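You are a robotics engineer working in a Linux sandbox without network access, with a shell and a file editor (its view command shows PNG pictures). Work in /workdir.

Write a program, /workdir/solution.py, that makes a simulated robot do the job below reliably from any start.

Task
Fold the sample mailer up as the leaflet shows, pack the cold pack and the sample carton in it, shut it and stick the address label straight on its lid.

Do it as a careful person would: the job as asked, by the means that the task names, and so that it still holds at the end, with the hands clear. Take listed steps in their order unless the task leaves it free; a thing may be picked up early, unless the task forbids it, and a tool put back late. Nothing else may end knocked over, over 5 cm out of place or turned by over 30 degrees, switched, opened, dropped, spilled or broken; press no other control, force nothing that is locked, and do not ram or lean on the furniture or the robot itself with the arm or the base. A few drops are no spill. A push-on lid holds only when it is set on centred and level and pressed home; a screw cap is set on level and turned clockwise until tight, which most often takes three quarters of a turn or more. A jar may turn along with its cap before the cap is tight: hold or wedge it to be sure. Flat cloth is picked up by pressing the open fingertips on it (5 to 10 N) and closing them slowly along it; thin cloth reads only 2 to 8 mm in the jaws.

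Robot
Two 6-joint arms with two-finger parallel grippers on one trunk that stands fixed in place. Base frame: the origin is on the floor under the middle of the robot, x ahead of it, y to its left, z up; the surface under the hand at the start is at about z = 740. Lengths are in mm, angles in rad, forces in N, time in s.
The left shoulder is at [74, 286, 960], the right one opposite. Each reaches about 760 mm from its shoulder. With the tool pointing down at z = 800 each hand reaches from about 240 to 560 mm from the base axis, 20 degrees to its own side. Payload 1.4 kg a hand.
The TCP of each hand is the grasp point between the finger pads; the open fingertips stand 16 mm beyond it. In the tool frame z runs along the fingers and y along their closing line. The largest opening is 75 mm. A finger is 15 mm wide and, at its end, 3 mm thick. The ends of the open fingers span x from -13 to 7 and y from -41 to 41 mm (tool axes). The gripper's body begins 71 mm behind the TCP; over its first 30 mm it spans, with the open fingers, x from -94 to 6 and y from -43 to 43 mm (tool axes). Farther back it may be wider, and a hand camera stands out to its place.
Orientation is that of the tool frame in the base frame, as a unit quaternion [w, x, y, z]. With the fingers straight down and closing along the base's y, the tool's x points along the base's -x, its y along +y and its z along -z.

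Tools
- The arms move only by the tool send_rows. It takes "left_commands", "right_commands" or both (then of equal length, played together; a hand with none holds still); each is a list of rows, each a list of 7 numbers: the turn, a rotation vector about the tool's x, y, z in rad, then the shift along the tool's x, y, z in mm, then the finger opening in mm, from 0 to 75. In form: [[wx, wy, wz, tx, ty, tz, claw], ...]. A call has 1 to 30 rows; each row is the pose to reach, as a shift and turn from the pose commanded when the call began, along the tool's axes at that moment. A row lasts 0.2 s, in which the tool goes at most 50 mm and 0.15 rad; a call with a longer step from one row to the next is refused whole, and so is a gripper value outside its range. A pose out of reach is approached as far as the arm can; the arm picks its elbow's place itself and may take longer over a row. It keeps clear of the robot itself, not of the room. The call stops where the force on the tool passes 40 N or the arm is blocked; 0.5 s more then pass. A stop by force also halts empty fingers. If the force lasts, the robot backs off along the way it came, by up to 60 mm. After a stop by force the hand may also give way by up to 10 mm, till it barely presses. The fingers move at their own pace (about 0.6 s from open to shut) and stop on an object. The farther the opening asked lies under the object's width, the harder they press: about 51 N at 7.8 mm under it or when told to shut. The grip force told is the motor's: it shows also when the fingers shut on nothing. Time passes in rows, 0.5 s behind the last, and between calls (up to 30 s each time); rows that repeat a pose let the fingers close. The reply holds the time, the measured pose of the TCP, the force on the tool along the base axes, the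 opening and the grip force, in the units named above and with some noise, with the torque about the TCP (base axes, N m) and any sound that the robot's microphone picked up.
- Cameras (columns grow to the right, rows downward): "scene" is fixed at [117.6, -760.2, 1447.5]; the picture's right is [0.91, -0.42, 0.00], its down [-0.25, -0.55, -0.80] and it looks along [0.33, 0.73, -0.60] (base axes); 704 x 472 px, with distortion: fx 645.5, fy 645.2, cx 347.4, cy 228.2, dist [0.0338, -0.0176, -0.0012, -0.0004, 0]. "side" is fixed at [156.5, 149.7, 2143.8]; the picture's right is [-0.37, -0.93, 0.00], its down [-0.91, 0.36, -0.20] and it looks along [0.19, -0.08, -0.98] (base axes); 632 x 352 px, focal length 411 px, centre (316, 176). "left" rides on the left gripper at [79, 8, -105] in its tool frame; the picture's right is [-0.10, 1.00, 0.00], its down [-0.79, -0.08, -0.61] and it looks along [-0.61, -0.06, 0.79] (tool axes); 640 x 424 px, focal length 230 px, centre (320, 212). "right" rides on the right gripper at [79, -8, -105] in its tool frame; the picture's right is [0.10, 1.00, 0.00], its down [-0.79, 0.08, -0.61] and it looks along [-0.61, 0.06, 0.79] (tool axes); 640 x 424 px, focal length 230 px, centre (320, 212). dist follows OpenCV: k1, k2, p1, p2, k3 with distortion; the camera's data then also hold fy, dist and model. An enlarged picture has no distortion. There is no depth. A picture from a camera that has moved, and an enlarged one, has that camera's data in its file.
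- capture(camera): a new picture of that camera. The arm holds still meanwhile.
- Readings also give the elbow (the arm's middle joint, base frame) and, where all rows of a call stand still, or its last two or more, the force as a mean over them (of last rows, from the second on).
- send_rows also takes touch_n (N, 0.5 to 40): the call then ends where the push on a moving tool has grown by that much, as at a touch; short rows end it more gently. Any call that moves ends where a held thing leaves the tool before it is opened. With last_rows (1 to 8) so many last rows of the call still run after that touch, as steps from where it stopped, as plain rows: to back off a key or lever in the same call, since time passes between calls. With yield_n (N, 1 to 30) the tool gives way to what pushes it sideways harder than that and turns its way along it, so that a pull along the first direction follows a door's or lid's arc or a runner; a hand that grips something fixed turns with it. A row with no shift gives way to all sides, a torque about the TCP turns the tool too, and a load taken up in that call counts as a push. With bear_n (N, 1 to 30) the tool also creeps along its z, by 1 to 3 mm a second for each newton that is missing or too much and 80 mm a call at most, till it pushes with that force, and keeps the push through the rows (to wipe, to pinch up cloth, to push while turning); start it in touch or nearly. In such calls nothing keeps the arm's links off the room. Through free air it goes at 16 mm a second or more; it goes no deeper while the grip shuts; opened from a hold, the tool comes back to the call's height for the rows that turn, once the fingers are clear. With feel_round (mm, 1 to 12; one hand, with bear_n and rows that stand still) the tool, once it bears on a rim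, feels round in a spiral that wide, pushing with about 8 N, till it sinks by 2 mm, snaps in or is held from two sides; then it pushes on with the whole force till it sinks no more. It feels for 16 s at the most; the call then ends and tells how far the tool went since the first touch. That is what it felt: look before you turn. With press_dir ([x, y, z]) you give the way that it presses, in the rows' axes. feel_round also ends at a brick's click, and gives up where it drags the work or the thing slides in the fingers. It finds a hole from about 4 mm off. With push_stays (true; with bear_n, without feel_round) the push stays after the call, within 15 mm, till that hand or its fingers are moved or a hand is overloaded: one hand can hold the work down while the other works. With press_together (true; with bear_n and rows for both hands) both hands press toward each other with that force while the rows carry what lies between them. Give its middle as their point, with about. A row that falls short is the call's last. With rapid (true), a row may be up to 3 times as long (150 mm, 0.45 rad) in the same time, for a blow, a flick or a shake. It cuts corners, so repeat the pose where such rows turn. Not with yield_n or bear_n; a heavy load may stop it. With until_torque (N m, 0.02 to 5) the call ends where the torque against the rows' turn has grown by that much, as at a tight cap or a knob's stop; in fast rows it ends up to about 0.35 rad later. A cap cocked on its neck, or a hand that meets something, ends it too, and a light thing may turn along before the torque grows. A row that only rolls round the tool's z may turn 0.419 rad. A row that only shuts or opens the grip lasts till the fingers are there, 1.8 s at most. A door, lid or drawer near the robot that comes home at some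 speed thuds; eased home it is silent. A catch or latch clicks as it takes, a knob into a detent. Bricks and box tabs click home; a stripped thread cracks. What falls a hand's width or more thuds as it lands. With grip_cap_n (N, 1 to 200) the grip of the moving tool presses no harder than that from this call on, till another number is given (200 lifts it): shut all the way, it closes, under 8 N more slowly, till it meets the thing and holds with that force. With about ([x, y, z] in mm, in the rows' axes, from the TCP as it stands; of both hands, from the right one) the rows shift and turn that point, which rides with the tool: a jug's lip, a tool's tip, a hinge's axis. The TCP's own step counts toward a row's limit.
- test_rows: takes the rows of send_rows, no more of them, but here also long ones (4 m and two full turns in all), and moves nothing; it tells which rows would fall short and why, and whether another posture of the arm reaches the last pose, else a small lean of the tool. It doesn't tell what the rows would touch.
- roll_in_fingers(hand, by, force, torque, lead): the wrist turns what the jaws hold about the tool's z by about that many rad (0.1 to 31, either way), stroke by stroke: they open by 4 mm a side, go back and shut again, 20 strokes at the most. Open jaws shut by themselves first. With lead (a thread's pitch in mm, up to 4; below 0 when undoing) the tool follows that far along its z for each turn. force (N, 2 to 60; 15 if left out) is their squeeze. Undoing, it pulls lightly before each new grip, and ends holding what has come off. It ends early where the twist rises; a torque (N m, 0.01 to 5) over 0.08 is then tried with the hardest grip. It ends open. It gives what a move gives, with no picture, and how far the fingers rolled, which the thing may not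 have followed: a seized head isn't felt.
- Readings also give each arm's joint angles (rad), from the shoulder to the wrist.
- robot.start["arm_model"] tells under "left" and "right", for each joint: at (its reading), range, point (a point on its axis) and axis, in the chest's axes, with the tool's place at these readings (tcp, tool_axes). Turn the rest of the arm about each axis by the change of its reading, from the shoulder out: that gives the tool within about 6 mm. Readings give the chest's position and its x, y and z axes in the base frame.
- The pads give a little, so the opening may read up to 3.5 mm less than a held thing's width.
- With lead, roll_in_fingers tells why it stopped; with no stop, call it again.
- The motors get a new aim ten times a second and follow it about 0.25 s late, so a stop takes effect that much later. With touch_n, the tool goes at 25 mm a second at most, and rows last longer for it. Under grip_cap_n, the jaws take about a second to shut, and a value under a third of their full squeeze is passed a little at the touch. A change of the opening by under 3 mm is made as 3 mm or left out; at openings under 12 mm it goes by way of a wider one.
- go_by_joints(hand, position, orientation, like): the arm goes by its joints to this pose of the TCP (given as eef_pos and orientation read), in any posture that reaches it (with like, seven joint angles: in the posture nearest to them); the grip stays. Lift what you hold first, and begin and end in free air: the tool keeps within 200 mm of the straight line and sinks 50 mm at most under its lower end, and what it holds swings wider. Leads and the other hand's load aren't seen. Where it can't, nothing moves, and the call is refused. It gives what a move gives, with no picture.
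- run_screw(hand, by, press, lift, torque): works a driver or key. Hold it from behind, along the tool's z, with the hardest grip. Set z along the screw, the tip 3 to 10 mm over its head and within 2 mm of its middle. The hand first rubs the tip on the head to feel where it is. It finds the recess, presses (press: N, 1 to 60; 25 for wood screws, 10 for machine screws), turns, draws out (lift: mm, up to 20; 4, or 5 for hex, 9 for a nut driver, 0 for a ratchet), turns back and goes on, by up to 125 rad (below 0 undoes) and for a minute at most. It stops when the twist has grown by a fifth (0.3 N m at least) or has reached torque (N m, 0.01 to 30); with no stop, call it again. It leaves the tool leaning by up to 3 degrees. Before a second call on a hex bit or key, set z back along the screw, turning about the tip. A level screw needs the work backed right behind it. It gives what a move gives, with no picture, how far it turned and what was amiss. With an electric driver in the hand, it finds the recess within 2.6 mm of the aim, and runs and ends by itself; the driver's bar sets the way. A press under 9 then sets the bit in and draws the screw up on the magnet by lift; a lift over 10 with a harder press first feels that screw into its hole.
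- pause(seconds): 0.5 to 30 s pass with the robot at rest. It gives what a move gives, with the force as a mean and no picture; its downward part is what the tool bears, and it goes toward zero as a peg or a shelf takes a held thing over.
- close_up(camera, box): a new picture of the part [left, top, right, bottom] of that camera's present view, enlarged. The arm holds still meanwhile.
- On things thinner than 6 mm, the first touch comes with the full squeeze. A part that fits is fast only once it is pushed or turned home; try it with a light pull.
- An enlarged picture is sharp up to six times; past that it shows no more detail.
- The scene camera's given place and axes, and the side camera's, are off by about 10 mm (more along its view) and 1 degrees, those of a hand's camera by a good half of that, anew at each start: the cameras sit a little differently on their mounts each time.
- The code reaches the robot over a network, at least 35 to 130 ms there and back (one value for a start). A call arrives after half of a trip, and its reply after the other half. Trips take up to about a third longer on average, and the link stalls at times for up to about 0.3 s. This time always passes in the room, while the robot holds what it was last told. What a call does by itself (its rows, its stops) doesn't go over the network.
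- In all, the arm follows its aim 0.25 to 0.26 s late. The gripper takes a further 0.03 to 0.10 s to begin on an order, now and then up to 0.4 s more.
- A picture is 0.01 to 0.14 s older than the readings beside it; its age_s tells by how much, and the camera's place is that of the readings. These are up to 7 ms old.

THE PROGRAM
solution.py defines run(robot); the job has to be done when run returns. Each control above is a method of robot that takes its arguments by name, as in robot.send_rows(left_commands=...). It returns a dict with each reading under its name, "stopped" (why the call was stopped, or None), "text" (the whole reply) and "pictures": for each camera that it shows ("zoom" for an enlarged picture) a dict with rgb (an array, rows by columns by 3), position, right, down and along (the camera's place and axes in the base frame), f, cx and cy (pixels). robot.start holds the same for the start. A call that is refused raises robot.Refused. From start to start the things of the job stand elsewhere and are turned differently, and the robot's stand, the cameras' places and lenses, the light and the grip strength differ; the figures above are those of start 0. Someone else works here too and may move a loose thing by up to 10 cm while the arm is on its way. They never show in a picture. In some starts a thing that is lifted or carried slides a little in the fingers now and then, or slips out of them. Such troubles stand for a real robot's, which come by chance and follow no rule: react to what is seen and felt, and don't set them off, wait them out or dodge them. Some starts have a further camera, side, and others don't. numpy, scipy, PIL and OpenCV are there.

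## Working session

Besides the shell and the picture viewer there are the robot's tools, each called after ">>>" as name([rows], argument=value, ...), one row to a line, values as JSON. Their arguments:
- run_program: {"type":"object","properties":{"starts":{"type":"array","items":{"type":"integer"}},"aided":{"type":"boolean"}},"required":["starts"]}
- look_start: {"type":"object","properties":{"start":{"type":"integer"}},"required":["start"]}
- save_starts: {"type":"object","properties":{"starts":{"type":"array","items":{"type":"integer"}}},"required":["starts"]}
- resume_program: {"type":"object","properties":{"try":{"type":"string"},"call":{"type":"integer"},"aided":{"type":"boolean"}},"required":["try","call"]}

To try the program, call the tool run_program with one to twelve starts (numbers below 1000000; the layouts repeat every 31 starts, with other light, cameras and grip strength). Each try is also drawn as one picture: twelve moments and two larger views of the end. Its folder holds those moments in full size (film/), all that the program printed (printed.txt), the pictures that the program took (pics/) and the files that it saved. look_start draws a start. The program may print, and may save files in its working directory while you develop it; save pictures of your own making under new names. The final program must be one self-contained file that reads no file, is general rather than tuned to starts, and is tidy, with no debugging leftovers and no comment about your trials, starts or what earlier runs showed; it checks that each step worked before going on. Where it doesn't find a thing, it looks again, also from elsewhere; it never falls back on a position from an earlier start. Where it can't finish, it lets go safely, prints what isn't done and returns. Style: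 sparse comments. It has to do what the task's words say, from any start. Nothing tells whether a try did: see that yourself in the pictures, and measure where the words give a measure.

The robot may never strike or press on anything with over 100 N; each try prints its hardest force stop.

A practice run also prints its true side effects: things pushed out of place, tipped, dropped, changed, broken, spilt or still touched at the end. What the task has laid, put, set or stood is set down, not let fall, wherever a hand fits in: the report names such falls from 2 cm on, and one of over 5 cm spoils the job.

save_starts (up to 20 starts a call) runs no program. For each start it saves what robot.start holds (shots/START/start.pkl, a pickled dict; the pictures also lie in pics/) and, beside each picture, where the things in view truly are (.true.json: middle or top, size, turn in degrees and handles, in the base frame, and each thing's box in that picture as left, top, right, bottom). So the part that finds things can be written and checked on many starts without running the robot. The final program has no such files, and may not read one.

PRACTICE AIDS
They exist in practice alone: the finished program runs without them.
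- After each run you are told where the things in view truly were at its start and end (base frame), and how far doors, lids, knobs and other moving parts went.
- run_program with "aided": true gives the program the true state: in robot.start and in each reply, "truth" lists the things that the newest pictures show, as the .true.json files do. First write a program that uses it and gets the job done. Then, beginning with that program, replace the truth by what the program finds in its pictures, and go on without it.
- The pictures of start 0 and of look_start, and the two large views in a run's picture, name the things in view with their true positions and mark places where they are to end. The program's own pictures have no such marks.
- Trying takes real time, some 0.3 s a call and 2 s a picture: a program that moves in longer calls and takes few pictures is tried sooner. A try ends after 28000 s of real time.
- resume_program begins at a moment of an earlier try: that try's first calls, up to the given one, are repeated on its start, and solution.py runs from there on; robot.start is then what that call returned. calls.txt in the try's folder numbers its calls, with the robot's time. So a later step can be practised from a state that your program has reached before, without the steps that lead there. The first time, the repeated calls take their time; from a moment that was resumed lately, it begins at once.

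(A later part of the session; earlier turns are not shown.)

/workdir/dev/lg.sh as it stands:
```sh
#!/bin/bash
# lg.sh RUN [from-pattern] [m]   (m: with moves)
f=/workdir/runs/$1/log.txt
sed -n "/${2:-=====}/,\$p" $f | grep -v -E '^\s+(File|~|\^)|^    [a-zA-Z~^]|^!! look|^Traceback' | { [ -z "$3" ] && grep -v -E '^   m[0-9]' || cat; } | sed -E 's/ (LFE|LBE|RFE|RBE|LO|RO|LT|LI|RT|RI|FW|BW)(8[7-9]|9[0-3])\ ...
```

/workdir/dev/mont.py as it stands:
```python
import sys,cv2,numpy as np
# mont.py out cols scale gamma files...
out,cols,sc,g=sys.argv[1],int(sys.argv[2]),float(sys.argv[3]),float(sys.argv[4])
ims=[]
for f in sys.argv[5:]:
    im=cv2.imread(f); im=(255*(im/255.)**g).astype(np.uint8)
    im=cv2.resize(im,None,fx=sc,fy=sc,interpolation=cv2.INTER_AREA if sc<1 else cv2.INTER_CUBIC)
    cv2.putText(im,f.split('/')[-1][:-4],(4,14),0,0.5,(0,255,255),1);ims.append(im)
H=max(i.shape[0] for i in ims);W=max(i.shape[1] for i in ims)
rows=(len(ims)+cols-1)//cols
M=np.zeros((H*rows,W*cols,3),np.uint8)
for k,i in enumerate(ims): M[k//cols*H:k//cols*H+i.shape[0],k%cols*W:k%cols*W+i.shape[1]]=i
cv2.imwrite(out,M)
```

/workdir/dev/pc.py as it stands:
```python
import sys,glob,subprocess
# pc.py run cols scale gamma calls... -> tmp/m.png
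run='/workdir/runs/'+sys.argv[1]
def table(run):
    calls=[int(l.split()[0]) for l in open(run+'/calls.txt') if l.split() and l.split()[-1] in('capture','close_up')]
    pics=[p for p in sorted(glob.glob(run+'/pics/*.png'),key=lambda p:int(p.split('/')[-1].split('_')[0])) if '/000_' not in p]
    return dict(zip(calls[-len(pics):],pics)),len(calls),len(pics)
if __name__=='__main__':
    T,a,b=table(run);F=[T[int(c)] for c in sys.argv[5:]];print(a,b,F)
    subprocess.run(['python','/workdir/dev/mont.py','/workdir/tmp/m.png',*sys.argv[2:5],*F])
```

```bash
cd /workdir && dev/lg.sh 097_start9 "===== 7" m | sed -E 's/ dq.*//' | head -220
```

```text
===== 7 folding the lid's flaps
> fold_flaps 523
 m524 hold_lid r [-151 57 154] lag [-1 1 1] F [0 0 0] g40
 look 528 lies_still share 0.82 moved (-0.3 2.1 -0.4) err (0.5 0.6 0.5) |
 m529 hold_lid r [-62 58 122] lag [4 0 -1] F [0 0 0] g40
 m530 hold_lid r [-62 58 122] lag [3 -1 0] F [0 0 0] g2
 m531 lookout l [-101 -7 215] lag [2 -3 -1] F [0 0 0] g60
 look 535 hold_lid share 0.82 moved (-0.8 1.7 -0.4) err (0.4 0.8 0.2) |
> fold_flap 535 left tuck
 m536 fold_flap l [-105 103 238] lag [1 -1 2] F [0 0 0] g75
 m537 fold_flap l [-63 118 216] lag [0 1 -1] F [0 0 0] g75
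 m538 fold_flap l [-50 44 162] lag [1 -6 0] F [0 3 -5] g52
 m539 fold_flap l [-50 44 157] lag [1 -5 3] F [0 2 -5] g48
 gaps 48.3 2.3
> release_flap 539 left tuck
 m540 release_flap l [-109 52 236] lag [1 -4 -2] F [0 0 0] g75
 gaps 74.9 2.3
 m541 lookout l [-101 -7 215] lag [-3 2 -2] F [0 0 0] g60
 look 545 fold_flaps share 0.84 moved (-2.6 -0.1 1.5) err (-0.2 0.5 0.3) | LID2 TK73 RW2
> fold_flap 545 left left wing
 m546 fold_flap l [-169 101 134] lag [2 2 3] F [0 0 0] g75
 m547 fold_flap l [-125 117 117] lag [0 2 1] F [0 0 0] g75
 m548 fold_flap l [-48 50 115] lag [1 -3 1] F [0 0 0] g38
 m549 fold_flap l [-43 51 115] lag [2 1 3] F [0 0 -1] g23
 gaps 23.2 2.3
 m550 fold_flaps r [-156 52 154] lag [0 -5 0] F [0 0 0] g40
 look 554 fold_flaps share 0.81 moved (-0.2 1.9 -1.5) err (0.9 0.4 0.2) | TK73 LW151
> fold_flap 554 right right wing
 m555 fold_flap r [-169 101 134] lag [-2 0 0] F [0 0 0] g75
 m556 fold_flap r [-125 117 117] lag [-1 2 1] F [0 0 0] g75
 m557 fold_flap r [-48 50 115] lag [0 -7 -2] F [0 0 0] g38
 m558 fold_flap r [-43 51 115] lag [2 1 6] F [0 0 -1] g23
 gaps 23.2 23.2
 look 562 fold_flaps share 0.82 moved (-8.2 -13.2 -16.1) err (0.5 0.8 0.1) | LID2 TK70 LW160 RW10 | off RW+146
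> release_flap 562 left left wing
 m564 release_flap l [-158 49 133] lag [1 -2 0] F [0 0 0] g75
 gaps 74.9 23.2
> release_flap 564 right right wing
 m566 release_flap r [-158 49 133] lag [-2 -2 -2] F [0 0 0] g75
 gaps 74.9 74.9
 m567 lookout l [-101 -7 215] lag [0 1 -2] F [0 0 0] g60
 m568 lookout r [-101 -7 215] lag [-2 1 -2] F [0 0 0] g60
 look 572 fold_flaps share 0.91 moved (11.3 -26.2 -17.7) err (1.0 1.5 0.2) | LID2 TK70 LW94 RW10
!! failed fold_flaps gaps 60.0 59.7 LID3 TK69 LW93 RW10
> fold_flaps 572
> take_front_left 572
 m573 take_front r [-528 165 200] lag [1 -1 -1] F [0 0 0] g60
 m574 take_front l [-83 -59 90] lag [0 1 2] F [0 0 0] g38
 look 577 lies_still le sc si share 0.83 moved (-0.7 -1.1 0.0) err (0.4 0.4 0.2) | LID2 TK70 LW94
 m578 take_front l [-42 -59 33] lag [0 -1 1] F [0 0 0] g38
 m579 take_front l [-42 -59 33] lag [0 0 2] F [0 0 -4] g2
 m580 take_front l [-42 -59 33] lag [1 0 2] F [0 0 -6] g2
 m581 shove l [-19 -35 36] lag [-2 4 2] F [0 0 0] g2
 m584 settle 3 [5. 0.1 2.2] [1.8 -1.8 0.9]
 m585 shove l [-43 -59 31] lag [0 2 0] F [0 0 -6] g2
 m586 lookout r [-101 -7 215] lag [-3 -2 -2] F [0 0 0] g60
 look 590 shove share 0.76 moved (-0.0 0.1 -0.2) err (0.6 0.5 0.5) | TK70 LW94 RW10
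 m591 pull_to_site l [-42 -59 33] lag [1 2 1] F [0 0 -3] g2
 m592 pull_to_site l [-86 -59 94] lag [-4 -2 -4] F [0 0 0] g38
 m593 lookout l [-101 -7 215] lag [-1 -2 -2] F [0 0 0] g60
 look 597 pull_to_site share 0.85 moved (0.4 0.3 -0.4) err (0.8 0.3 0.2) | TK70 LW94 RW10
 m598 hold_lid l [-412 -105 200] lag [0 2 2] F [0 0 0] g60
 m599 hold_lid r [-151 54 154] lag [-1 0 3] F [0 0 0] g40
 look 602 lies_still ri sc si share 0.82 moved (-2.5 0.7 0.1) err (-1.6 1.0 0.3) | TK70 RW10
 m603 hold_lid r [-62 56 122] lag [0 1 -2] F [0 0 0] g40
 m604 hold_lid r [-62 56 122] lag [0 1 -2] F [0 0 0] g2
 m605 lookout l [-101 -7 215] lag [-1 1 -1] F [0 0 0] g60
 look 609 hold_lid share 0.84 moved (-0.6 0.5 0.2) err (0.3 0.5 0.3) | LID3 TK70 LW94 RW3
> fold_flap 609 left left wing
 m610 fold_flap l [-169 100 135] lag [2 1 2] F [0 0 0] g75
 m611 fold_flap l [-125 116 118] lag [-1 0 0] F [0 0 0] g75
 m612 fold_flap l [-48 48 114] lag [4 -3 0] F [0 0 0] g38
 m613 fold_flap l [-43 50 115] lag [3 3 5] F [0 0 -1] g23
 gaps 23.2 2.3
 m614 fold_flaps r [-152 53 154] lag [0 -2 3] F [0 0 0] g40
 look 618 fold_flaps share 0.79 moved (0.1 0.4 -0.1) err (0.3 0.2 0.1) | TK70 LW150 RW7
> fold_flap 618 right right wing
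 m619 fold_flap r [-169 100 135] lag [1 0 -1] F [0 0 0] g75
 m620 fold_flap r [-125 116 118] lag [0 2 2] F [0 0 0] g75
 m621 fold_flap r [-48 48 114] lag [2 -2 0] F [0 0 0] g38
 m622 fold_flap r [-43 50 115] lag [4 1 5] F [0 0 -1] g23
 gaps 23.2 22.8
 look 626 fold_flaps share 0.84 moved (-4.0 0.9 -1.2) err (1.0 1.3 0.2) | TK71 LW153 RW146 | off LID+5
> release_flap 626 left left wing
 m627 release_flap l [-158 47 132] lag [1 -5 0] F [0 0 0] g75
 gaps 74.9 22.8
> release_flap 627 right right wing
 m628 release_flap r [-158 47 132] lag [-1 -4 -2] F [0 0 0] g75
 gaps 74.9 74.9
 m629 lookout l [-101 -7 215] lag [-2 1 2] F [0 0 0] g60
 m630 lookout r [-101 -7 215] lag [-4 2 -2] F [0 0 0] g60
 look 634 fold_flaps share 0.87 moved (-3.6 4.7 0.8) err (1.2 0.7 0.2) | TK71 LW95 RW85
CK 8 call 634 pics 223
===== 8 shutting the lid
> shut_lid 634
 m635 lower_lid l [-403 -114 200] lag [0 1 1] F [0 0 0] g60
 m636 lower_lid r [-84 -25 111] lag [0 1 1] F [0 0 0] g0
 look 640 lies_still share 0.77 moved (-3.4 0.3 0.0) err (-2.3 1.0 0.1) | TK71 LW95 RW85
 m641 lower_lid r [-84 -25 78] lag [0 3 1] F [0 0 0] g0
 m642 settle 1 [2.7 0.3 1.1] [-0.5 -0.5 -1.3]
 m643 lower_lid r [-84 -25 66] lag [1 0 5] F [0 0 -12] g0
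 m644 lower_lid l [-34 37 212] lag [-3 2 -1] F [0 0 0] g75
 m645 lower_lid l [-22 37 163] lag [2 -2 -1] F [0 0 0] g75
 m647 lower_lid l [-22 -35 147] lag [-3 -1 -1] F [0 0 0] g75
 m648 lower_lid l [-24 -28 132] lag [0 -3 -2] F [0 0 0] g75
 m651 settle 3 [-3.5 -0.2 -2.1] [0.1 -2.1 1.2]
 m652 lower_lid l [-23 -31 122] lag [0 0 -3] F [0 0 0] g67
 m653 lower_lid l [-21 -13 113] lag [4 12 2] F [0 0 0] g32
 m654 lower_lid l [-25 -35 87] lag [1 2 0] F [0 0 -1] g32
 m655 lower_lid l [-22 -64 80] lag [3 -8 3] F [0 -1 -4] g75
 m656 lower_lid r [-84 -25 96] lag [1 -1 0] F [0 0 0] g0
 m657 lower_lid l [-22 -65 66] lag [3 -7 5] F [0 0 -10] g75
 m658 lower_lid l [-22 -65 96] lag [-1 -1 0] F [0 0 0] g75
 m659 lookout l [-101 -7 215] lag [-2 -3 -3] F [0 0 0] g60
 m660 lookout r [-101 -7 215] lag [2 -1 -2] F [0 0 0] g60
 look 664 shut_lid share 0.80 moved (-0.5 -0.8 0.3) err (0.8 0.5 0.1) | LID91 LW95 RW89 | off LID-8
 m665 shut_lid r [-533 -198 200] lag [-1 2 -2] F [0 0 0] g60
 m666 shut_lid l [-10 -42 111] lag [-2 0 2] F [0 0 0] g0
 look 669 lies_still le sc si share 0.81 moved (-1.1 -0.2 0.1) err (-0.3 0.3 0.3) | LID91 TK88 LW95 RW89 | off LID-8
 m670 shut_lid l [-10 -42 78] lag [-2 0 -1] F [0 0 0] g0
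 m672 settle 2 [-0.2 1.9 -0.6] [-0.6 -0.5 1.7]
 m673 shut_lid l [-10 -42 66] lag [4 3 6] F [0 0 -16] g0
 m674 shut_lid l [-10 -42 96] lag [0 -2 2] F [0 0 0] g0
 m675 lookout l [-101 -7 215] lag [-1 -2 -2] F [0 0 0] g60
 m676 lookout r [-101 -7 215] lag [-4 0 0] F [0 0 0] g60
 look 680 shut_lid share 0.82 moved (0.1 0.1 -0.0) err (0.9 0.6 0.1) | LID91 LW95 RW89
CK 9 call 680 pics 238
===== 9 sticking the label on
> stick_label 680
 m681 find l [-403 -111 200] lag [-2 4 1] F [0 0 0] g60
 m682 find r [-253 109 186] lag [-2 -6 -1] F [0 0 0] g60
 sight 683 find address label (570 -142 50.9) true (573 -139 -129.9) z816 tilt 0
> turn_mailer 683
 gaps 60.0 59.7
> peel_label 683 left 115 -90 3
 m684 peel_label r [-533 -198 200] lag [0 2 -2] F [0 0 0] g60
 m686 peel_label l [247 105 78] lag [3 -3 3] F [0 0 0] g30
 m689 settle 3 [-3.1 -3.2 3.4] [-1.7 -2.4 4.3]
 m690 peel_label l [257 135 76] lag [1 2 4] F [0 0 0] g30
 m692 settle 2 [1.8 -0.7 4.2] [-0.3 -0.3 -0.7]
 m693 peel_label l [257 135 76] lag [1 -2 -3] F [0 0 0] g0
 label 694 [235.1 174.4 77. ] -45.2 tilt 4
 m695 peel_label l [252 121 122] lag [4 -2 6] F [0 0 0] g0
 label 696 [226.7 160.1 111. ] -44.2 tilt 11
 gaps 0.0 59.7
 m697 bring_label l [54 -7 114] lag [-2 1 -2] F [0 0 0] g0
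 look 700 lies_still le sc si share 0.82 moved (-0.7 0.0 0.1) err (0.1 0.6 0.2) | LID91 TK88 RW89
 m701 lookout r [-105 20 215] lag [-2 1 1] F [0 0 0] g60
 sight 702 label_seen address label none true (382 64 -79.9) z847 tilt 31
 m703 lookout r [-533 -198 200] lag [1 -1 0] F [0 0 0] g60
 m704 lay_label l [54 -7 99] lag [-1 1 2] F [0 0 0] g0
 m706 settle 2 [1. 1. 1.7] [-0.7 0.4 -0.8]
 m707 lay_label l [54 -7 82] lag [-1 -1 -1] F [0 0 0] g0
 label 708 [13.9 5.7 77. ] 2.8 tilt 30
 m709 press_label r [-15 15 105] lag [0 1 3] F [0 0 0] g44
 m710 press_label r [-15 15 78] lag [-2 1 -1] F [0 0 0] g44
 m712 settle 2 [0.7 -1.9 -1.5] [-0.2 -1. -0.2]
 [713] press_label ['right hand out of reach, approached as far as the arm can: row 4 (row 4: the arm would meet the other arm; short by 5.0 mm and 0.0 rad)'] 
 m713 press_label r [-15 16 78] lag [0 0 0] F [0 0 -8] g44
 label 714 [12.9 5.8 76. ] 1.8 tilt 30
 [715] lay_label ['left hand out of reach, approached as far as the arm can: row 1 (row 1: the arm would meet the other arm; short by 4.0 mm and 0.017 rad)'] 
 m715 lay_label l [52 -2 84] lag [0 0 0] F [0 0 0] g12
 label 716 [12.9 5.8 74. ] 1.8 tilt 24
 [717] lay_label ['right hand out of reach, approached as far as the arm can: row 1 (row 1: the arm would meet the other arm; short by 25.0 mm and 0.07 rad)'] 
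 m717 lay_label r [-15 16 76] lag [0 0 0] F [0 0 0] g44
 label 718 [12.9 5.8 75. ] 1.8 tilt 24
 [720] lay_label ['left hand out of reach, approached as far as the arm can: row 6 (row 6: the arm would meet the other arm; short by 25.0 mm and 0.035 rad)'] 
 m720 lay_label l [-37 9 68] lag [0 0 0] F [0 0 0] g11
!! stop in lay_label<stick_label stopped in row 15 (left hand): the force on the tool passed its limit at 44 N (the readings are from after the
 m723 lay_label l [-138 -150 169] lag [0 0 0] F [0 0 0] g12
<run_path>.Trouble: the left hand was stopped on its way

 snap end 724 (-56.2 9.4 1.4) LID92 TK88 LW94
!! stop in withdraw<run stopped in row 6 (left hand): the force on the tool passed its limit at 49 N (the readings are from after the 
 [727] withdraw ['the left forearm leant on something, up to 16 N'] 
 m727 withdraw l [-197 -148 186] lag [0 0 0] F [0 0 0] g75
 m729 withdraw l [-403 -111 200] lag [-7 -9 10] F [0 0 0] g75
 m731 withdraw r [-533 -198 200] lag [-1 1 0] F [0 0 0] g75
ENDED in 9 sticking the label on: Trouble('the left hand was stopped on its way')
```

```bash
cd /workdir && for r in 094_start1 094_start9 094_start20 092_start5; do echo "#### $r"; dev/lg.sh $r "===== 7" | sed -E 's/ dq.*//' | grep -v -E "sight|label" | head -60 | cut -c1-150; done
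```

```text
#### 094_start1
===== 7 folding the lid's flaps
> fold_flaps 565
 look 571 lies_still share 0.78 moved (-0.2 4.2 -0.8) err (0.8 0.8 -0.1) |
 look 578 hold_lid share 0.82 moved (-2.1 4.4 -0.2) err (-0.5 0.1 -0.1) |
> fold_flap 578 left tuck
 gaps 47.7 2.6
> release_flap 582 left tuck
 gaps 74.9 2.2
 look 588 fold_flaps share 0.87 moved (-1.5 0.6 1.8) err (-0.1 -0.1 0.1) | LID2 TK72 RW2
> fold_flap 588 left left wing
 gaps 6.7 2.6
 look 597 fold_flaps share 0.86 moved (7.4 0.1 1.9) err (1.1 0.7 -0.3) | TK68 LW172
> fold_flap 597 right right wing
 gaps 6.4 6.7
 look 605 fold_flaps share 0.88 moved (3.3 1.6 0.4) err (1.0 1.1 -0.2) | TK67 LW172 RW172
> release_flap 605 left left wing
 gaps 74.6 6.4
> release_flap 606 right right wing
 gaps 74.6 74.6
 look 613 fold_flaps share 0.87 moved (-6.2 2.2 -1.6) err (0.0 0.3 -0.1) | TK67 LW103 RW102
CK 8 call 613 pics 204
===== 8 shutting the lid
> shut_lid 613
 look 618 lies_still ri sc si share 0.86 moved (0.2 -0.2 0.0) err (0.2 -0.0 -0.0) | TK67 LW103 RW102
!! stop in lookout<shut_lid stopped in row 10 (left hand): the arm was blocked (arm near the other arm); the commanded pose is now the mea
 [639] lookout ['right hand out of reach, approached as far as the arm can: row 3 (row 3: the arm would meet the other arm; short by 8.0 mm and 0.105 
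<run_path>.Trouble: the right hand was stopped on its way

 snap end 640 (-0.1 -0.1 0.0) LID80 TK98 LW103 RW102
ENDED in 8 shutting the lid: Trouble('the right hand was stopped on its way')
#### 094_start9
===== 7 folding the lid's flaps
> fold_flaps 579
 look 584 lies_still share 0.64 moved (-2.2 1.0 -0.6) err (-0.7 -0.5 0.3) | | off RW+21 LID-13 TK+12 LT+18 LW+19
 look 591 hold_lid share 0.59 moved (-11.6 -0.0 0.3) err (0.1 0.6 -0.6) | LID-9 | off RW+22 TK+16 LT+18
> fold_flap 591 left tuck
 gaps 47.9 2.7
> release_flap 595 left tuck
 gaps 74.9 2.3
 look 601 fold_flaps share 0.58 moved (14.6 -9.4 7.5) err (0.1 0.1 -0.7) | LID-8 RW8 | off RW+13 TK-6 BW-5 LT+17
> fold_flap 601 left left wing
 gaps 0.0 2.3
 look 610 fold_flaps share 0.75 moved (17.8 0.2 4.9) err (1.4 -0.6 0.3) | LW29 RW3 | off LW+143 RW+19 LT+18
> fold_flap 610 right right wing
> take_front_left 610
 look 615 lies_still share 0.20 moved (37.6 -5.1 10.7) err (-3.5 10.5 -8.5) | LW42 RW3 | off RW+20 LW+131 LT+16
 look 620 take_front share 0.27 moved (43.0 -6.9 13.3) err (0.0 5.9 -5.0) | LW29 RW3 | off RW+19 LW+150 LID-10 LT+17
 look 624 take_front share 0.64 moved (44.8 -12.0 18.5) err (0.1 0.5 0.2) | LW29 RW3 | off LW+142 LID-6 LT+16
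 look 639 shove share 0.72 moved (-1.0 -0.0 0.6) err (0.1 -0.1 0.7) | LW29 RW3 | off LT+16 LW+142
 look 646 pull_to_site share 0.82 moved (-2.6 1.3 0.1) err (0.5 0.1 0.4) | LW29 RW3 | off LW+143 LT+15
 look 651 lies_still ri sc si share 0.75 moved (-1.8 0.6 0.3) err (-1.6 0.8 0.5) | RW3
 gaps 60.0 0.0
 look 657 fold_flaps ri sc si share 0.68 moved (-22.6 -20.6 -10.6) err (-0.6 1.1 0.4) | LID2 LW29 RW5 | off RW+167 LW+143 LT+15
> release_flap 657 left left wing
 gaps 74.9 0.0
> release_flap 661 right right wing
 gaps 74.9 74.9
 look 669 fold_flaps share 0.85 moved (-3.3 -16.1 -25.7) err (0.4 0.5 0.3) | LW22 RW4 | off LID+7 LT+14
!! failed fold_flaps gaps 60.0 59.7 BW86 LID9 LFE84 LBE84 LT103 LI83 LW25 RFE83 RI96 RW9
> fold_flaps 669
> take_front_left 669
 look 674 lies_still le sc si share 0.86 moved (-0.7 -1.0 -0.0) err (-0.2 -0.4 0.3) | LW22 | off LT+13
 look 686 shove share 0.81 moved (-0.7 -0.2 -0.2) err (0.0 0.1 0.6) | LW22 RW4 | off LT+13
 look 693 pull_to_site share 0.88 moved (0.6 0.2 -0.1) err (0.6 0.1 0.2) | LW22 RW4
 look 698 lies_still ri sc si share 0.75 moved (1.4 0.8 0.7) err (1.9 0.9 0.9) | RW4
 look 705 hold_lid share 0.84 moved (-0.6 5.9 0.6) err (-0.3 0.5 0.3) | LID5 LW22 RW2
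> fold_flap 705 left tuck
 gaps 47.9 2.3
> release_flap 709 left tuck
 gaps 74.9 2.3
 look 715 fold_flaps share 0.82 moved (-1.5 1.7 0.8) err (-0.4 0.6 0.5) | LID6 TK72 LW22 RW2
> fold_flap 715 left left wing
 gaps 7.2 2.3
 look 724 fold_flaps share 0.74 moved (8.0 -2.1 2.1) err (1.0 -0.4 0.1) | TK72 LW172 RW2 | off LID+12
> fold_flap 724 right right wing
 gaps 6.1 6.8
 look 732 fold_flaps share 0.82 moved (1.8 -2.4 -0.4) err (0.1 -0.1 0.6) | TK72 LW172 RW172 | off LID+13
> release_flap 732 left left wing
 gaps 74.9 6.1
> release_flap 733 right right wing
 gaps 74.9 74.9
 look 740 fold_flaps share 0.90 moved (-11.7 4.0 -4.0) err (0.4 0.6 0.2) | TK72 LW84 RW102
CK 8 call 740 pics 259
===== 8 shutting the lid
> shut_lid 740
 look 745 lies_still ri sc si share 0.82 moved (-1.8 0.3 -0.1) err (-1.2 0.9 0.0) | TK72 LW84 RW102
!! stop in shut_lid<run stopped in row 12 (left hand): the held thing left the tool; the commanded pose is now the measured one
 look 772 lies_still le sc si share 0.20 moved (-10.3 -39.4 1.9) err (0.8 34.7 0.9) | TK70 LW88 RW102 | off LID+90 TK+20 RW-12
 look 776 shut_lid le sc si share 0.20 moved (-13.8 -37.0 -4.6) err (0.6 27.7 0.6) | LID11 TK56 LW88 RW102 | off TK+34 LID+78 RW-12
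 look 779 shut_lid le sc si share 0.64 moved (-16.3 -63.8 -5.0) err (0.6 0.8 0.3) | LID11 TK56 LW88 RW102 | off TK+29 LID+75 RW-12
 look 789 shut_lid share 0.65 moved (10.4 12.6 -3.1) err (0.5 0.8 0.1) | LID11 TK64 LW88 RW102 | off TK+25 RW-12 LID+71 RFE-14
#### 094_start20
===== 7 folding the lid's flaps
> fold_flaps 506
 look 511 lies_still share 0.85 moved (-0.1 0.1 0.1) err (-0.3 0.2 0.1) |
 look 518 hold_lid share 0.88 moved (-0.3 0.9 0.1) err (0.1 -0.1 -0.0) |
> fold_flap 518 left tuck
 gaps 48.2 2.2
> release_flap 522 left tuck
 gaps 75.0 2.2
 look 528 fold_flaps share 0.89 moved (-1.0 0.4 0.8) err (0.5 -0.0 0.2) | TK72 RW2
> fold_flap 528 left left wing
 gaps 6.9 2.2
 look 537 fold_flaps share 0.86 moved (5.4 2.0 1.3) err (0.7 -0.2 -0.2) | TK67 LW172
> fold_flap 537 right right wing
 gaps 6.6 6.9
 look 545 fold_flaps share 0.87 moved (1.6 5.3 0.5) err (0.4 -0.2 -0.2) | TK67 LW172 RW172
> release_flap 545 left left wing
 gaps 74.9 6.6
> release_flap 546 right right wing
 gaps 74.9 74.7
 look 553 fold_flaps share 0.90 moved (-4.3 4.6 -1.9) err (0.2 0.2 0.0) | TK67 LW103 RW102
CK 8 call 553 pics 189
===== 8 shutting the lid
> shut_lid 553
 look 559 lies_still share 0.84 moved (-0.4 -0.8 -0.1) err (-0.3 -0.6 -0.1) | TK67 LW103 RW102
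 look 582 lies_still le sc si share 0.83 moved (-0.2 -0.1 0.0) err (0.2 0.1 0.1) | LID80 TK98 LW103 RW102 | off LID+6 LW-13
 look 591 shut_lid share 0.83 moved (-0.3 -0.2 -0.1) err (0.0 -0.1 -0.1) | LID81 TK97 LW103 RW102 | off RW-13 LW-13
!! failed shut_lid gaps 60.5 59.5 LID81 TK90 LFE81 LBE81 LT83 LW90 RFE84 RI97 RW90
> shut_lid 591
 look 597 lies_still share 0.88 moved (-0.6 -0.1 0.1) err (-0.6 -0.2 -0.0) | LID81 TK97 LW103 RW102 | off RW-13 LW-14
 look 620 lies_still le sc si share 0.87 moved (0.2 0.1 0.1) err (0.4 0.0 -0.0) | LID92 TK88 LW103 RW102 | off LW-13
 look 629 shut_lid share 0.88 moved (-0.1 -0.1 -0.1) err (0.1 -0.2 -0.2) | LID92 LW103 RW102 | off RW-12 LW-13
CK 9 call 629 pics 211
> turn_mailer 629
 look 635 lies_still share 0.81 moved (-0.8 -0.5 -0.0) err (-0.7 -0.7 -0.2) | LID92 TK88 LW103 RW102 | off RW-12 LW-13
 look 643 turn_mailer share 0.87 moved (6.9 3.7 -4.9) err (-0.9 -0.5 -0.1) | LID92 LW103 RW102 | off RW-12 LW-14
 gaps 59.4 60.3
> turn_mailer 643
 look 649 lies_still share 0.80 moved (-0.8 -0.5 -0.1) err (-1.7 -0.9 -0.2) | LID92 TK88 LW103 RW102 | off RW-12 LW-14
 look 657 turn_mailer share 0.84 moved (4.9 2.8 -1.7) err (-0.5 -0.6 0.0) | LID91 LW103 RW102 | off LW-14 RW-12
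 gaps 59.4 59.5
 gaps 59.4 0.0
 look 676 lies_still share 0.84 moved (0.4 0.2 -0.2) err (0.0 -0.4 -0.2) | LID91 TK88 LW103 RW102 | off RW-12 LW-14
 gaps 0.0 60.0
 look 707 lies_still le sc si share 0.90 moved (1.2 0.3 0.1) err (0.9 -0.4 0.0) | LID91 TK88 LW103 RW102 | off RW-12 LW-14
 lambda postures: distances(np.array([body(hand, q, points) for q in postures]), solids))
<run_path>.Trouble: the right hand does not reach [544. 94. 955.]

 snap end 711 (0.4 0.7 0.0) LID91 TK88 LW103 RW102
#### 092_start5
===== 7 folding the lid's flaps
> fold_flaps 509
 look 514 lies_still share 0.84 moved (1.3 3.9 0.5) err (0.4 0.1 -0.0) |
 look 521 hold_lid share 0.86 moved (-1.4 3.4 -0.2) err (-0.9 -0.3 -0.0) |
> fold_flap 521 left tuck
 gaps 48.6 2.2
> release_flap 525 left tuck
 gaps 74.8 2.2
 look 531 fold_flaps share 0.87 moved (-3.2 -2.0 0.3) err (-0.3 -0.1 0.0) | TK72
> fold_flap 531 left left wing
 gaps 7.0 2.2
 look 540 fold_flaps share 0.88 moved (5.1 2.9 1.9) err (-0.4 -0.4 -0.4) | TK66 LW172
> fold_flap 540 right right wing
 gaps 6.8 7.0
> release_flap 544 left left wing
 gaps 74.8 6.5
> release_flap 545 right right wing
 gaps 74.8 74.8
 look 552 fold_flaps share 0.88 moved (-9.3 4.8 -1.2) err (-0.7 0.1 -0.3) | TK62 LW103 RW102
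CK 8 call 552 pics 186
===== 8 shutting the lid
> shut_lid 552
 look 557 lies_still ri sc si share 0.84 moved (-0.0 -0.4 -0.0) err (-0.7 -0.1 -0.5) | TK62 LW103 RW102
 look 580 lies_still le sc si share 0.82 moved (0.1 0.1 0.0) err (-0.5 0.1 -0.0) | LID80 TK98 LW103 RW102 | off LW-13
 look 589 shut_lid share 0.80 moved (0.2 0.1 -0.1) err (-0.5 -0.2 -0.1) | LID92 LW103 RW102 | off LW-13
CK 9 call 589 pics 196
> turn_mailer 589
 look 594 lies_still le sc si share 0.83 moved (-0.3 -0.2 -0.0) err (-0.6 -0.1 -0.1) | LID92 TK88 LW103 RW102 | off LW-13
 look 602 turn_mailer share 0.85 moved (37.0 1.6 -14.8) err (-0.5 -0.5 -0.2) | LID91 LW103 RW102 | off LW-13
 gaps 60.2 59.7
> turn_mailer 602
 look 607 lies_still le sc si share 0.84 moved (-0.4 0.1 0.0) err (-0.8 -0.4 -0.2) | LID91 TK88 LW103 RW102 | off LW-13
 look 615 turn_mailer share 0.84 moved (39.2 1.6 -14.4) err (-0.3 -0.3 -0.3) | LID91 LW103 RW101 | off LW-13
 gaps 59.9 59.7
 gaps 59.9 0.0
 look 636 lies_still ri sc si share 0.86 moved (-0.8 0.7 -0.0) err (-1.2 0.2 -0.1) | LID91 TK89 RW101
 gaps 59.9 0.0
 look 665 lies_still ri sc si share 0.86 moved (-0.6 0.6 -0.0) err (-1.0 0.0 -0.1) | LID91 TK89 RW101
CK 10 call 695 pics 227
done
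```

```bash
cd /workdir && python dev/pc.py 097_start13 3 0.8 0.8 596 597 598 604 605 606
```

```text
280 280 ['/workdir/runs/097_start13/pics/651_zoom.png', '/workdir/runs/097_start13/pics/652_zoom.png', '/workdir/runs/097_start13/pics/653_zoom.png', '/workdir/runs/097_start13/pics/659_zoom.png', '/workdir/runs/097_start13/pics/660_zoom.png', '/workdir/runs/097_start13/pics/661_zoom.png']
```

View /workdir/tmp/m.png

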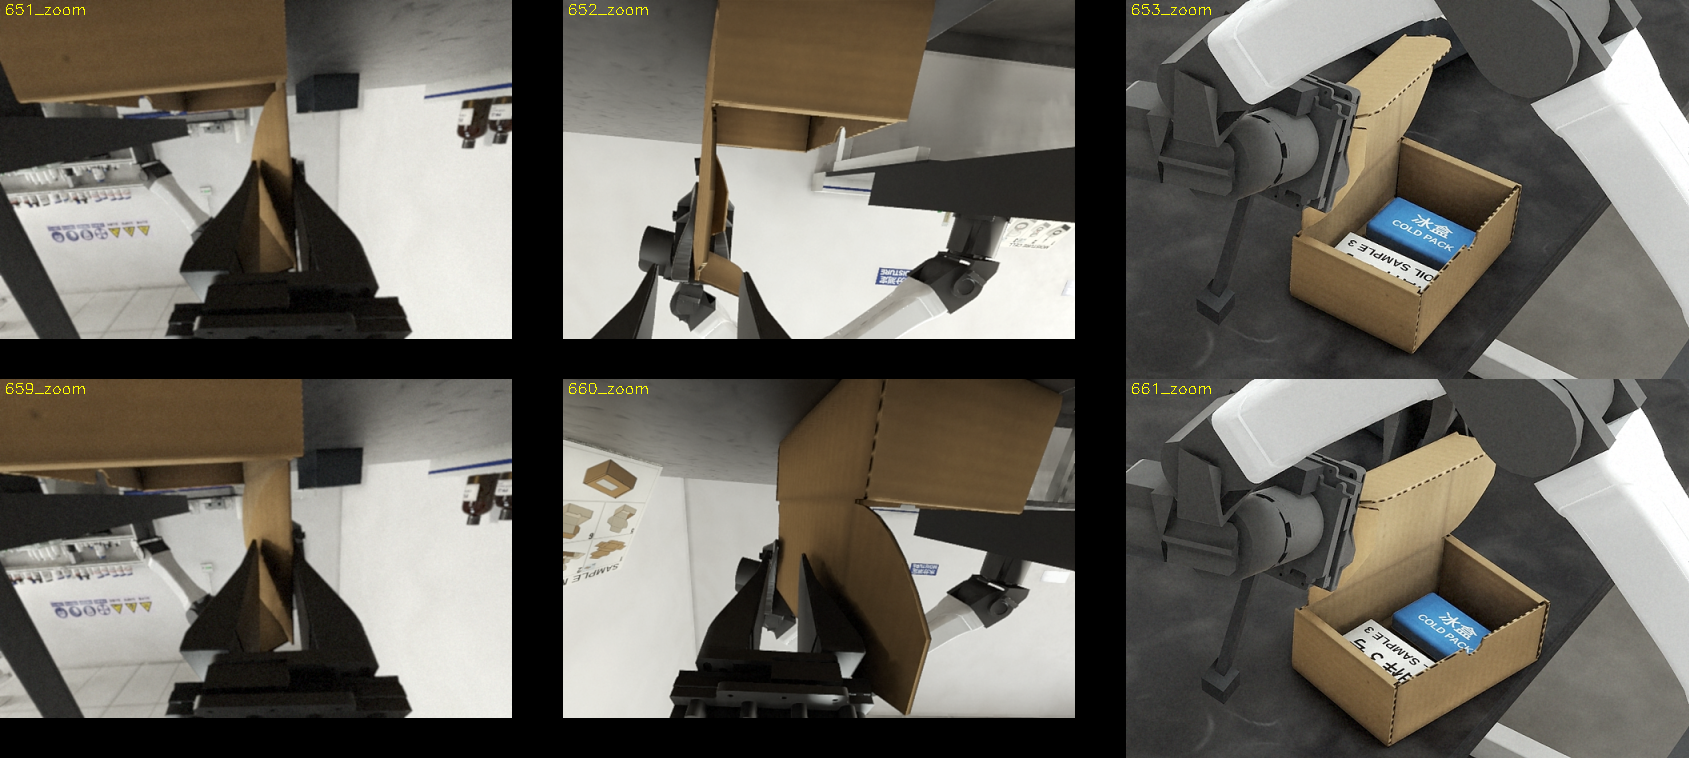

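```bash
cd /workdir && cat src/j_pack.py; for r in 097_start13 097_start9 097_start20; do dev/lg.sh $r "===== 6" m | sed -E 's/ dq.*//' | sed -n '1,/===== 7/p' | cut -c1-130; done | head -150
```

```text
# ---------------------------------------------------------------- packing

def sight_near(b, camera, name, near):
    view = b.rig.zoom(camera, tf(near, 1.9 * corners_of(name)))
    return view and sighting(view, name, near)


def holds(b, name):
    return abs(b.gap("left") - THINGS[name][2] + 1) < 5


def pick(b, name):
    """Takes a thing by its long sides; tells whether that has worked."""
    find(b, name)
    easy, T = grasp(b, b.things[name], b.solids("left", name))
    if easy < 0:
        slide(b, name, free_spot(b, name))
        return False
    b.travel("left", raised(T @ GRIP, 40), 75)
    b.rig.settle("left")
    seen = sight_near(b, "left", name, T)
    if seen is None or np.linalg.norm((seen - T)[:3, 3]) > 13 or abs(wrap(yaw_of(seen) - yaw_of(T), 180)) > 6:
        return False
    b.rig.follow("left", [to(T @ GRIP, 8, hold=1)], free=True)
    b.rig.settle("left")
    b.rig.follow("left", [to(claw=0, hold=7)], grip_cap_n=8)
    if holds(b, name):
        b.rig.follow("left", [to(raised(T @ GRIP, 12), 6)], free=True)
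        del b.room.blocks[name]
        return True
    b.rig.follow("left", [to(claw=75, hold=3), to(raised(T @ GRIP, 50), 12)])
    return False


def berth(name, packed):
    """Where in the mailer a thing is to lie: along its depth, beside what is in it or else on top of that."""
    _, length, width, height = THINGS[name]
    for x in (34, -33, -42, 42):
        place = flat(x, 2, 90, CARD + height)
        if Block(place, (length / 2, width / 2), 0).beside(packed).min(initial=99) > 6:
            return place
    return flat(np.clip(packed[:, 0].mean(), -30, 30), 2, 90, packed[:, 2].max() + height)


def laying(place, y=0, z=0):
    """The hand's pose with a thing over its place in the mailer, leaning clear of the side wall."""
    x = place[0, 3]
    return shift(0, y, z) @ about((x - 26 * np.sign(x), 0, place[2, 3] - 9), ry(-np.sign(x) * max(0, abs(x) - 22) * 0.8)) @ place @ GRIP


def reach_inside(b):
    for x in (34, -33):
        for z in (0, 90):
            b.travel("left", b.M @ laying(flat(x, 2, 90, 12), 0, z), 60)


def lying_inside(b, name, place):
    """Points round the thing's top, in the mailer's frame, if it lies in there; else None."""
    b.approach("left", 75, tool((9, -25, 135), 0), to())
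    plane = b.M @ shift(0, 0, place[2, 3])
    view = b.rig.zoom("left", tf(plane, 1.9 * corners_of(name)))
    seen = sighting(view, name, plane)
    if seen is None:
        grid = table_grid(-76, 77, -54, 55, 2, 25).reshape(-1, 3)
        patch = grid[sample(view.mask(THINGS[name][0]), view.project(tf(b.M, grid))) > 0.5]
        return patch if len(patch) > 200 else None
    rim = tf(inv(b.M) @ seen, edge_points([corners_of(name)[1::2]])[0])
    if abs(rim[:, 0]).max() < 83 and abs(rim[:, 1]).max() < 63:
        return rim
    b.things[name] = seen
    return None


def put_down(b):
    """Lowers what the left hand holds until it meets something, and lets go of it."""
    T = b.rig.arms["left"].goal
    b.rig.follow("left", [to(raised(T, TABLE + 3 - T[2, 3]), 5, hold=2)], touch_n=12)
    b.rig.follow("left", [to(claw=75, hold=3), to(raised(b.rig.tip("left"), 50), 12)], grip_cap_n=200)


def slid_back(b, name):
    """How far the thing in the hand sticks out toward the camera, beyond where it was taken."""
    colour, length, _, height = THINGS[name]
    view, grid = b.rig.look("left"), table_grid(-length / 2 - 28, -length / 2 - 3, -12, 12, 1, -height)
    shown = sample(view.mask(colour), view.project(tf(b.rig.tip("left") @ inv(GRIP), grid))).mean(0) > 0.6
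    return 3 + len(shown) - shown.argmax() if shown.any() else 0


def bring_over(b, name, place):
    """Carries the thing in the hand to over its place; tells whether it and the mailer are both there."""
    load = tf(inv(GRIP), corners_of(name))
    for last in (False, False, True):
        there = b.carry("left", b.M @ laying(place, -4, 96 - place[2, 3]), load)
        if not holds(b, name):
            return False
        if there and (last or b.lies_still()):
            return True
        b.look(["right"])
        if b.off_site(45):
            return False
    return False


def pack(b, name, packed):
    """Lays a thing in the mailer; gives the points round its top."""
    place = berth(name, packed)
    for _ in range(6):
        fetch(b, 35)
        if not pick(b, name):
            continue
        taken = b.rig.arms["left"].goal
        if bring_over(b, name, place):
            y = 2 + slid_back(b, name)
            if b.do("left", [to(laying(place, y, 90 - place[2, 3]), 8), to(laying(place, y, 24), 8)], free=True):
                b.rig.settle("left", 1.5)
                b.do("left", [to(laying(place, y), 4), to(force=-3 * UP), to(laying(place, y + 4), 3, -2 * UP, hold=1), to()])
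            b.do("left", [to(claw=THINGS[name][2] + 5, hold=3), to(laying(place, 2, 34), 8), to(laying(place, -12, 94), 20)], grip_cap_n=200)
        elif holds(b, name):
            b.carry("left", taken, tf(inv(GRIP), corners_of(name)))
            put_down(b)
            continue
        rim = lying_inside(b, name, place)
        if rim is not None:
            return rim
    raise Trouble(f"the {name} could not be packed")


def pack_goods(b):
    packed = np.zeros((0, 3))
    for name in GOODS:
        packed = np.vstack([packed, pack(b, name, packed)])
===== 6 packing
 m511 find r [-598 -207 200] lag [2 1 -2] F [0 0 0] g60
 m512 find l [-365 80 119] lag [2 0 0] F [0 0 0] g60
 sight 513 find cold pack (561 518 69.4) true (561 516 -110.3) z749 tilt 0
 m514 pick l [-387 142 43] lag [-1 -4 0] F [0 0 0] g75
 m517 settle 3 [-3.5 1. -0.1] [1.1 -0.6 1. ]
 sight 518 pick cold pack (558 514 69.4) true (561 516 -110.3) z749 tilt 0
 m519 pick l [-387 142 3] lag [-1 3 1] F [0 0 0] g75
 m522 settle 3 [3.3 0.6 0.6] [-0.8 0.3 -0.1]
 m523 pick l [-387 142 3] lag [2 -7 -1] F [0 0 0] g54
 m524 pick l [-387 142 15] lag [-1 5 4] F [0 0 0] g54
 m525 bring_over l [33 1 94] lag [2 7 5] F [0 0 0] g54
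 look 528 lies_still le sc si share 0.76 moved (1.3 0.1 0.1) err (1.4 0.6 -0.4) |
 m530 pack l [33 7 34] lag [1 5 4] F [0 0 0] g54
 m533 settle 3 [5.1 -1.3 3.8] [-0.5 0.8 -1.3]
 m534 pack l [33 11 10] lag [2 7 1] F [0 0 0] g54
 m535 pack l [33 -7 104] lag [-5 -6 -8] F [0 0 0] g59
 m536 lying_inside l [9 -25 135] lag [1 2 3] F [0 0 0] g75
 look 539 lies_still le sc si share 0.82 moved (0.4 -0.5 -0.9) err (1.0 0.3 -0.5) |
 m540 lying_inside l [9 -25 135] lag [-1 1 0] F [0 0 0] g75
 sight 541 lying_inside cold pack (424 97 -1.8) true (424 96 178.7) z752 tilt 0
 m542 find l [-356 -21 119] lag [2 4 0] F [0 0 0] g60
 sight 543 find sample carton (421 493 -87.1) true (421 490 92.7) z749 tilt 0
 m544 pick l [-364 0 43] lag [2 -3 1] F [0 0 0] g75
 m547 settle 3 [-2.6 -1.8 0.8] [-1.8 0.5 0.1]
 sight 548 pick sample carton (422 493 92.9) true (421 490 92.7) z749 tilt 0
 m549 pick l [-364 0 4] lag [0 -3 -3] F [0 0 0] g75
 m552 settle 3 [-3.3 0. -3.3] [-1.6 0.7 -0.2]
 m553 pick l [-364 0 4] lag [0 0 0] F [0 0 0] g51
 m554 pick l [-364 0 16] lag [3 -4 0] F [0 0 0] g51
 m555 bring_over l [-32 1 94] lag [-1 5 3] F [0 0 0] g51
 look 558 lies_still le sc si share 0.83 moved (0.5 -0.5 -0.9) err (1.0 0.1 -0.5) |
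 m560 pack l [-32 7 34] lag [0 1 1] F [0 0 0] g51
 m560 settle 0 [0.9 0. 0.6] [0.9 0. 0.6]
 m561 pack l [-32 11 10] lag [0 4 1] F [0 0 0] g51
 m562 pack l [-32 -7 104] lag [-2 -5 -4] F [0 0 0] g57
 m563 lying_inside l [9 -25 135] lag [0 1 2] F [0 0 0] g75
 look 566 lies_still le sc si share 0.81 moved (0.2 -0.5 -0.8) err (0.3 0.2 -0.2) |
 m567 lying_inside l [9 -25 135] lag [0 0 1] F [0 0 0] g75
 sight 568 lying_inside sample carton (431 164 -179.1) true (429 166 0.7) z752 tilt 0
CK 7 call 568 pics 189
===== 7 folding the lid's flaps
===== 6 packing
 m466 find r [-521 -198 200] lag [-1 0 -1] F [0 0 0] g60
 m467 find l [-338 204 119] lag [2 -1 2] F [0 0 0] g60
 sight 468 find cold pack (601 441 57.0) true (600 441 56.1) z749 tilt 0
 m469 pick l [-347 271 43] lag [-3 0 1] F [0 0 0] g75
 m472 settle 3 [-0.1 3. 0.7] [2.1 0.8 4.7]
 sight 473 pick cold pack (599 438 57.0) true (600 441 56.1) z749 tilt 0
 m474 pick l [-347 271 3] lag [0 4 1] F [0 0 0] g75
 m477 settle 3 [4.4 0.2 1.5] [-0.1 1.7 0.6]
 m478 pick l [-347 271 3] lag [-1 -1 0] F [0 0 0] g54
 m479 pick l [-347 271 15] lag [-1 3 4] F [0 0 0] g54
 m480 bring_over l [33 1 94] lag [-1 4 5] F [0 0 0] g54
 look 483 lies_still le sc si share 0.76 moved (0.1 0.8 -0.1) err (0.2 1.0 0.2) |
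 m485 pack l [33 7 34] lag [2 3 2] F [0 0 0] g54
 m488 settle 3 [3.2 -1.8 2.2] [-0.3 -0. -0.6]
 m489 pack l [33 11 10] lag [2 5 0] F [0 0 0] g54
 m490 pack l [33 -7 104] lag [-4 -4 -5] F [0 0 0] g59
 m491 lying_inside l [9 -25 135] lag [-6 -4 0] F [0 0 0] g75
 look 494 lies_still le sc si share 0.83 moved (-0.3 1.5 -0.5) err (0.5 0.5 0.0) |
 m495 lying_inside l [9 -25 135] lag [-2 -2 -1] F [0 0 0] g75
 sight 496 lying_inside cold pack (378 37 -173.8) true (380 35 4.1) z752 tilt 0
 m497 find l [-484 112 120] lag [1 0 -1] F [0 0 0] g60
 sight 498 find sample carton (466 587 51.1) true (461 585 51.1) z749 tilt 0
 m499 pick l [-507 152 44] lag [-2 1 4] F [0 0 0] g75
 m502 settle 3 [0.8 2.2 4.5] [2.9 2.2 4.3]
 sight 503 pick sample carton (463 588 51.1) true (461 585 51.1) z749 tilt 0
 m504 pick l [-507 152 4] lag [-1 1 0] F [0 0 0] g75
 m505 settle 1 [0.8 0.9 0.4] [0.5 0.5 0.2]
 m506 pick l [-507 152 4] lag [0 1 0] F [0 0 0] g51
 m507 pick l [-507 152 16] lag [1 2 -2] F [0 0 0] g51
 m508 bring_over l [-32 1 94] lag [-4 2 1] F [0 0 0] g51
 look 511 lies_still le sc si share 0.83 moved (-0.8 2.0 -0.4) err (0.3 0.9 0.2) |
 m513 pack l [-32 7 34] lag [0 2 0] F [0 0 0] g51
 m515 settle 2 [1.9 0.5 -0.1] [-0.4 0.2 0.3]
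 m516 pack l [-32 11 10] lag [-1 1 0] F [0 0 0] g51
 m517 pack l [-32 -7 104] lag [-5 -3 -3] F [0 0 0] g57
 m518 lying_inside l [9 -25 135] lag [0 1 -2] F [0 0 0] g75
 look 521 lies_still le sc si share 0.84 moved (-0.8 1.6 -0.7) err (0.1 0.2 0.3) |
 m522 lying_inside l [9 -25 135] lag [-2 0 -1] F [0 0 0] g75
 sight 523 lying_inside sample carton (372 100 5.2) true (372 100 5.1) z752 tilt 0
CK 7 call 523 pics 169
===== 7 folding the lid's flaps
===== 6 packing
 m477 find r [-545 -249 200] lag [0 0 0] F [0 0 0] g60
 m478 find l [-342 16 119] lag [0 -2 1] F [0 0 0] g60
 sight 479 find cold pack (357 459 -20.7) true (359 459 -20.8) z749 tilt 0
 m480 pick l [-346 40 43] lag [0 1 1] F [0 0 0] g75
 m483 settle 3 [1.3 0.4 0.9] [0.1 -0.3 -1.4]
 sight 484 pick cold pack none true (288 480 -20.8) z749 tilt 0
 m485 find l [-343 16 119] lag [0 -1 -1] F [0 0 0] g60
 sight 486 find cold pack (288 480 -21.1) true (288 480 -20.8) z749 tilt 0
 m487 find l [-372 -48 119] lag [2 0 0] F [0 0 0] g60
 sight 488 find cold pack (287 480 -21.0) true (288 480 -20.8) z749 tilt 0
 m489 pick l [-379 -26 43] lag [-1 1 -1] F [0 0 0] g75
 m492 settle 3 [0.9 0.8 -0.5] [0.5 0.3 -1.7]
 sight 493 pick cold pack (285 483 -21.0) true (288 480 -20.8) z749 tilt 0
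 m494 pick l [-379 -26 3] lag [-2 2 0] F [0 0 0] g75
 m497 settle 3 [1.7 2. -0.3] [0.1 0.7 -0.4]
 m498 pick l [-379 -26 3] lag [1 0 -2] F [0 0 0] g54
 m499 pick l [-379 -26 15] lag [1 1 0] F [0 0 0] g54
 m500 bring_over l [33 1 94] lag [3 4 3] F [0 0 0] g54
 look 503 lies_still le sc si share 0.86 moved (1.0 -0.3 -0.2) err (0.7 0.3 -0.3) |
 m505 pack l [33 7 34] lag [3 5 2] F [0 0 0] g54
 m508 settle 3 [5.1 -1.7 2.2] [0.5 -0.7 1.6]
 m509 pack l [33 11 10] lag [1 2 -2] F [0 0 0] g54
 m510 pack l [33 -7 104] lag [-3 -4 -3] F [0 0 0] g59
 m511 lying_inside l [9 -25 135] lag [0 1 1] F [0 0 0] g75
 look 514 lies_still le sc si share 0.86 moved (0.9 0.1 -0.0) err (0.4 -0.3 -0.1) |
 m515 lying_inside l [9 -25 135] lag [-2 -1 0] F [0 0 0] g75
 sight 516 lying_inside cold pack (393 79 -170.1) true (395 78 10.2) z752 tilt 0
 m517 find l [-290 154 120] lag [4 -5 -1] F [0 0 0] g60
 sight 518 find sample carton (521 431 6.4) true (526 432 -173.8) z749 tilt 0
 m519 pick l [-292 196 44] lag [-1 -1 0] F [0 0 0] g75
 m522 settle 3 [-0.8 0.6 -0.4] [-3.2 -0.8 -3.6]
 sight 523 pick sample carton (521 432 6.4) true (526 432 -173.8) z749 tilt 0
 m524 pick l [-292 196 4] lag [1 -3 -2] F [0 0 0] g75
 m527 settle 3 [-2.8 -1. -1.9] [3.1 -0.8 1.3]
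 m528 pick l [-292 196 4] lag [1 3 2] F [0 0 0] g52
 m529 pick l [-292 196 16] lag [1 0 3] F [0 0 0] g52
 m530 bring_over l [-32 1 94] lag [0 0 2] F [0 0 0] g52
 look 533 lies_still le sc si share 0.88 moved (1.0 0.3 -0.1) err (0.7 -0.1 -0.2) |
 m535 pack l [-32 7 34] lag [0 2 1] F [0 0 0] g52
 m538 settle 3 [1.8 0.2 0.9] [0.1 0.9 0.2]
 m539 pack l [-32 11 10] lag [-3 2 0] F [0 0 0] g52
 m540 pack l [-32 -7 104] lag [-2 -6 -3] F [0 0 0] g57
 m541 lying_inside l [9 -25 135] lag [-1 0 -1] F [0 0 0] g75
 look 544 lies_still le sc si share 0.85 moved (1.0 4.5 -1.6) err (0.2 -0.2 -0.1) |
 m545 lying_inside l [9 -25 135] lag [-1 0 -1] F [0 0 0] g75
 sight 546 lying_inside sample carton (388 142 8.8) true (390 142 -170.8) z752 tilt 0
CK 7 call 546 pics 176
===== 7 folding the lid's flaps
```

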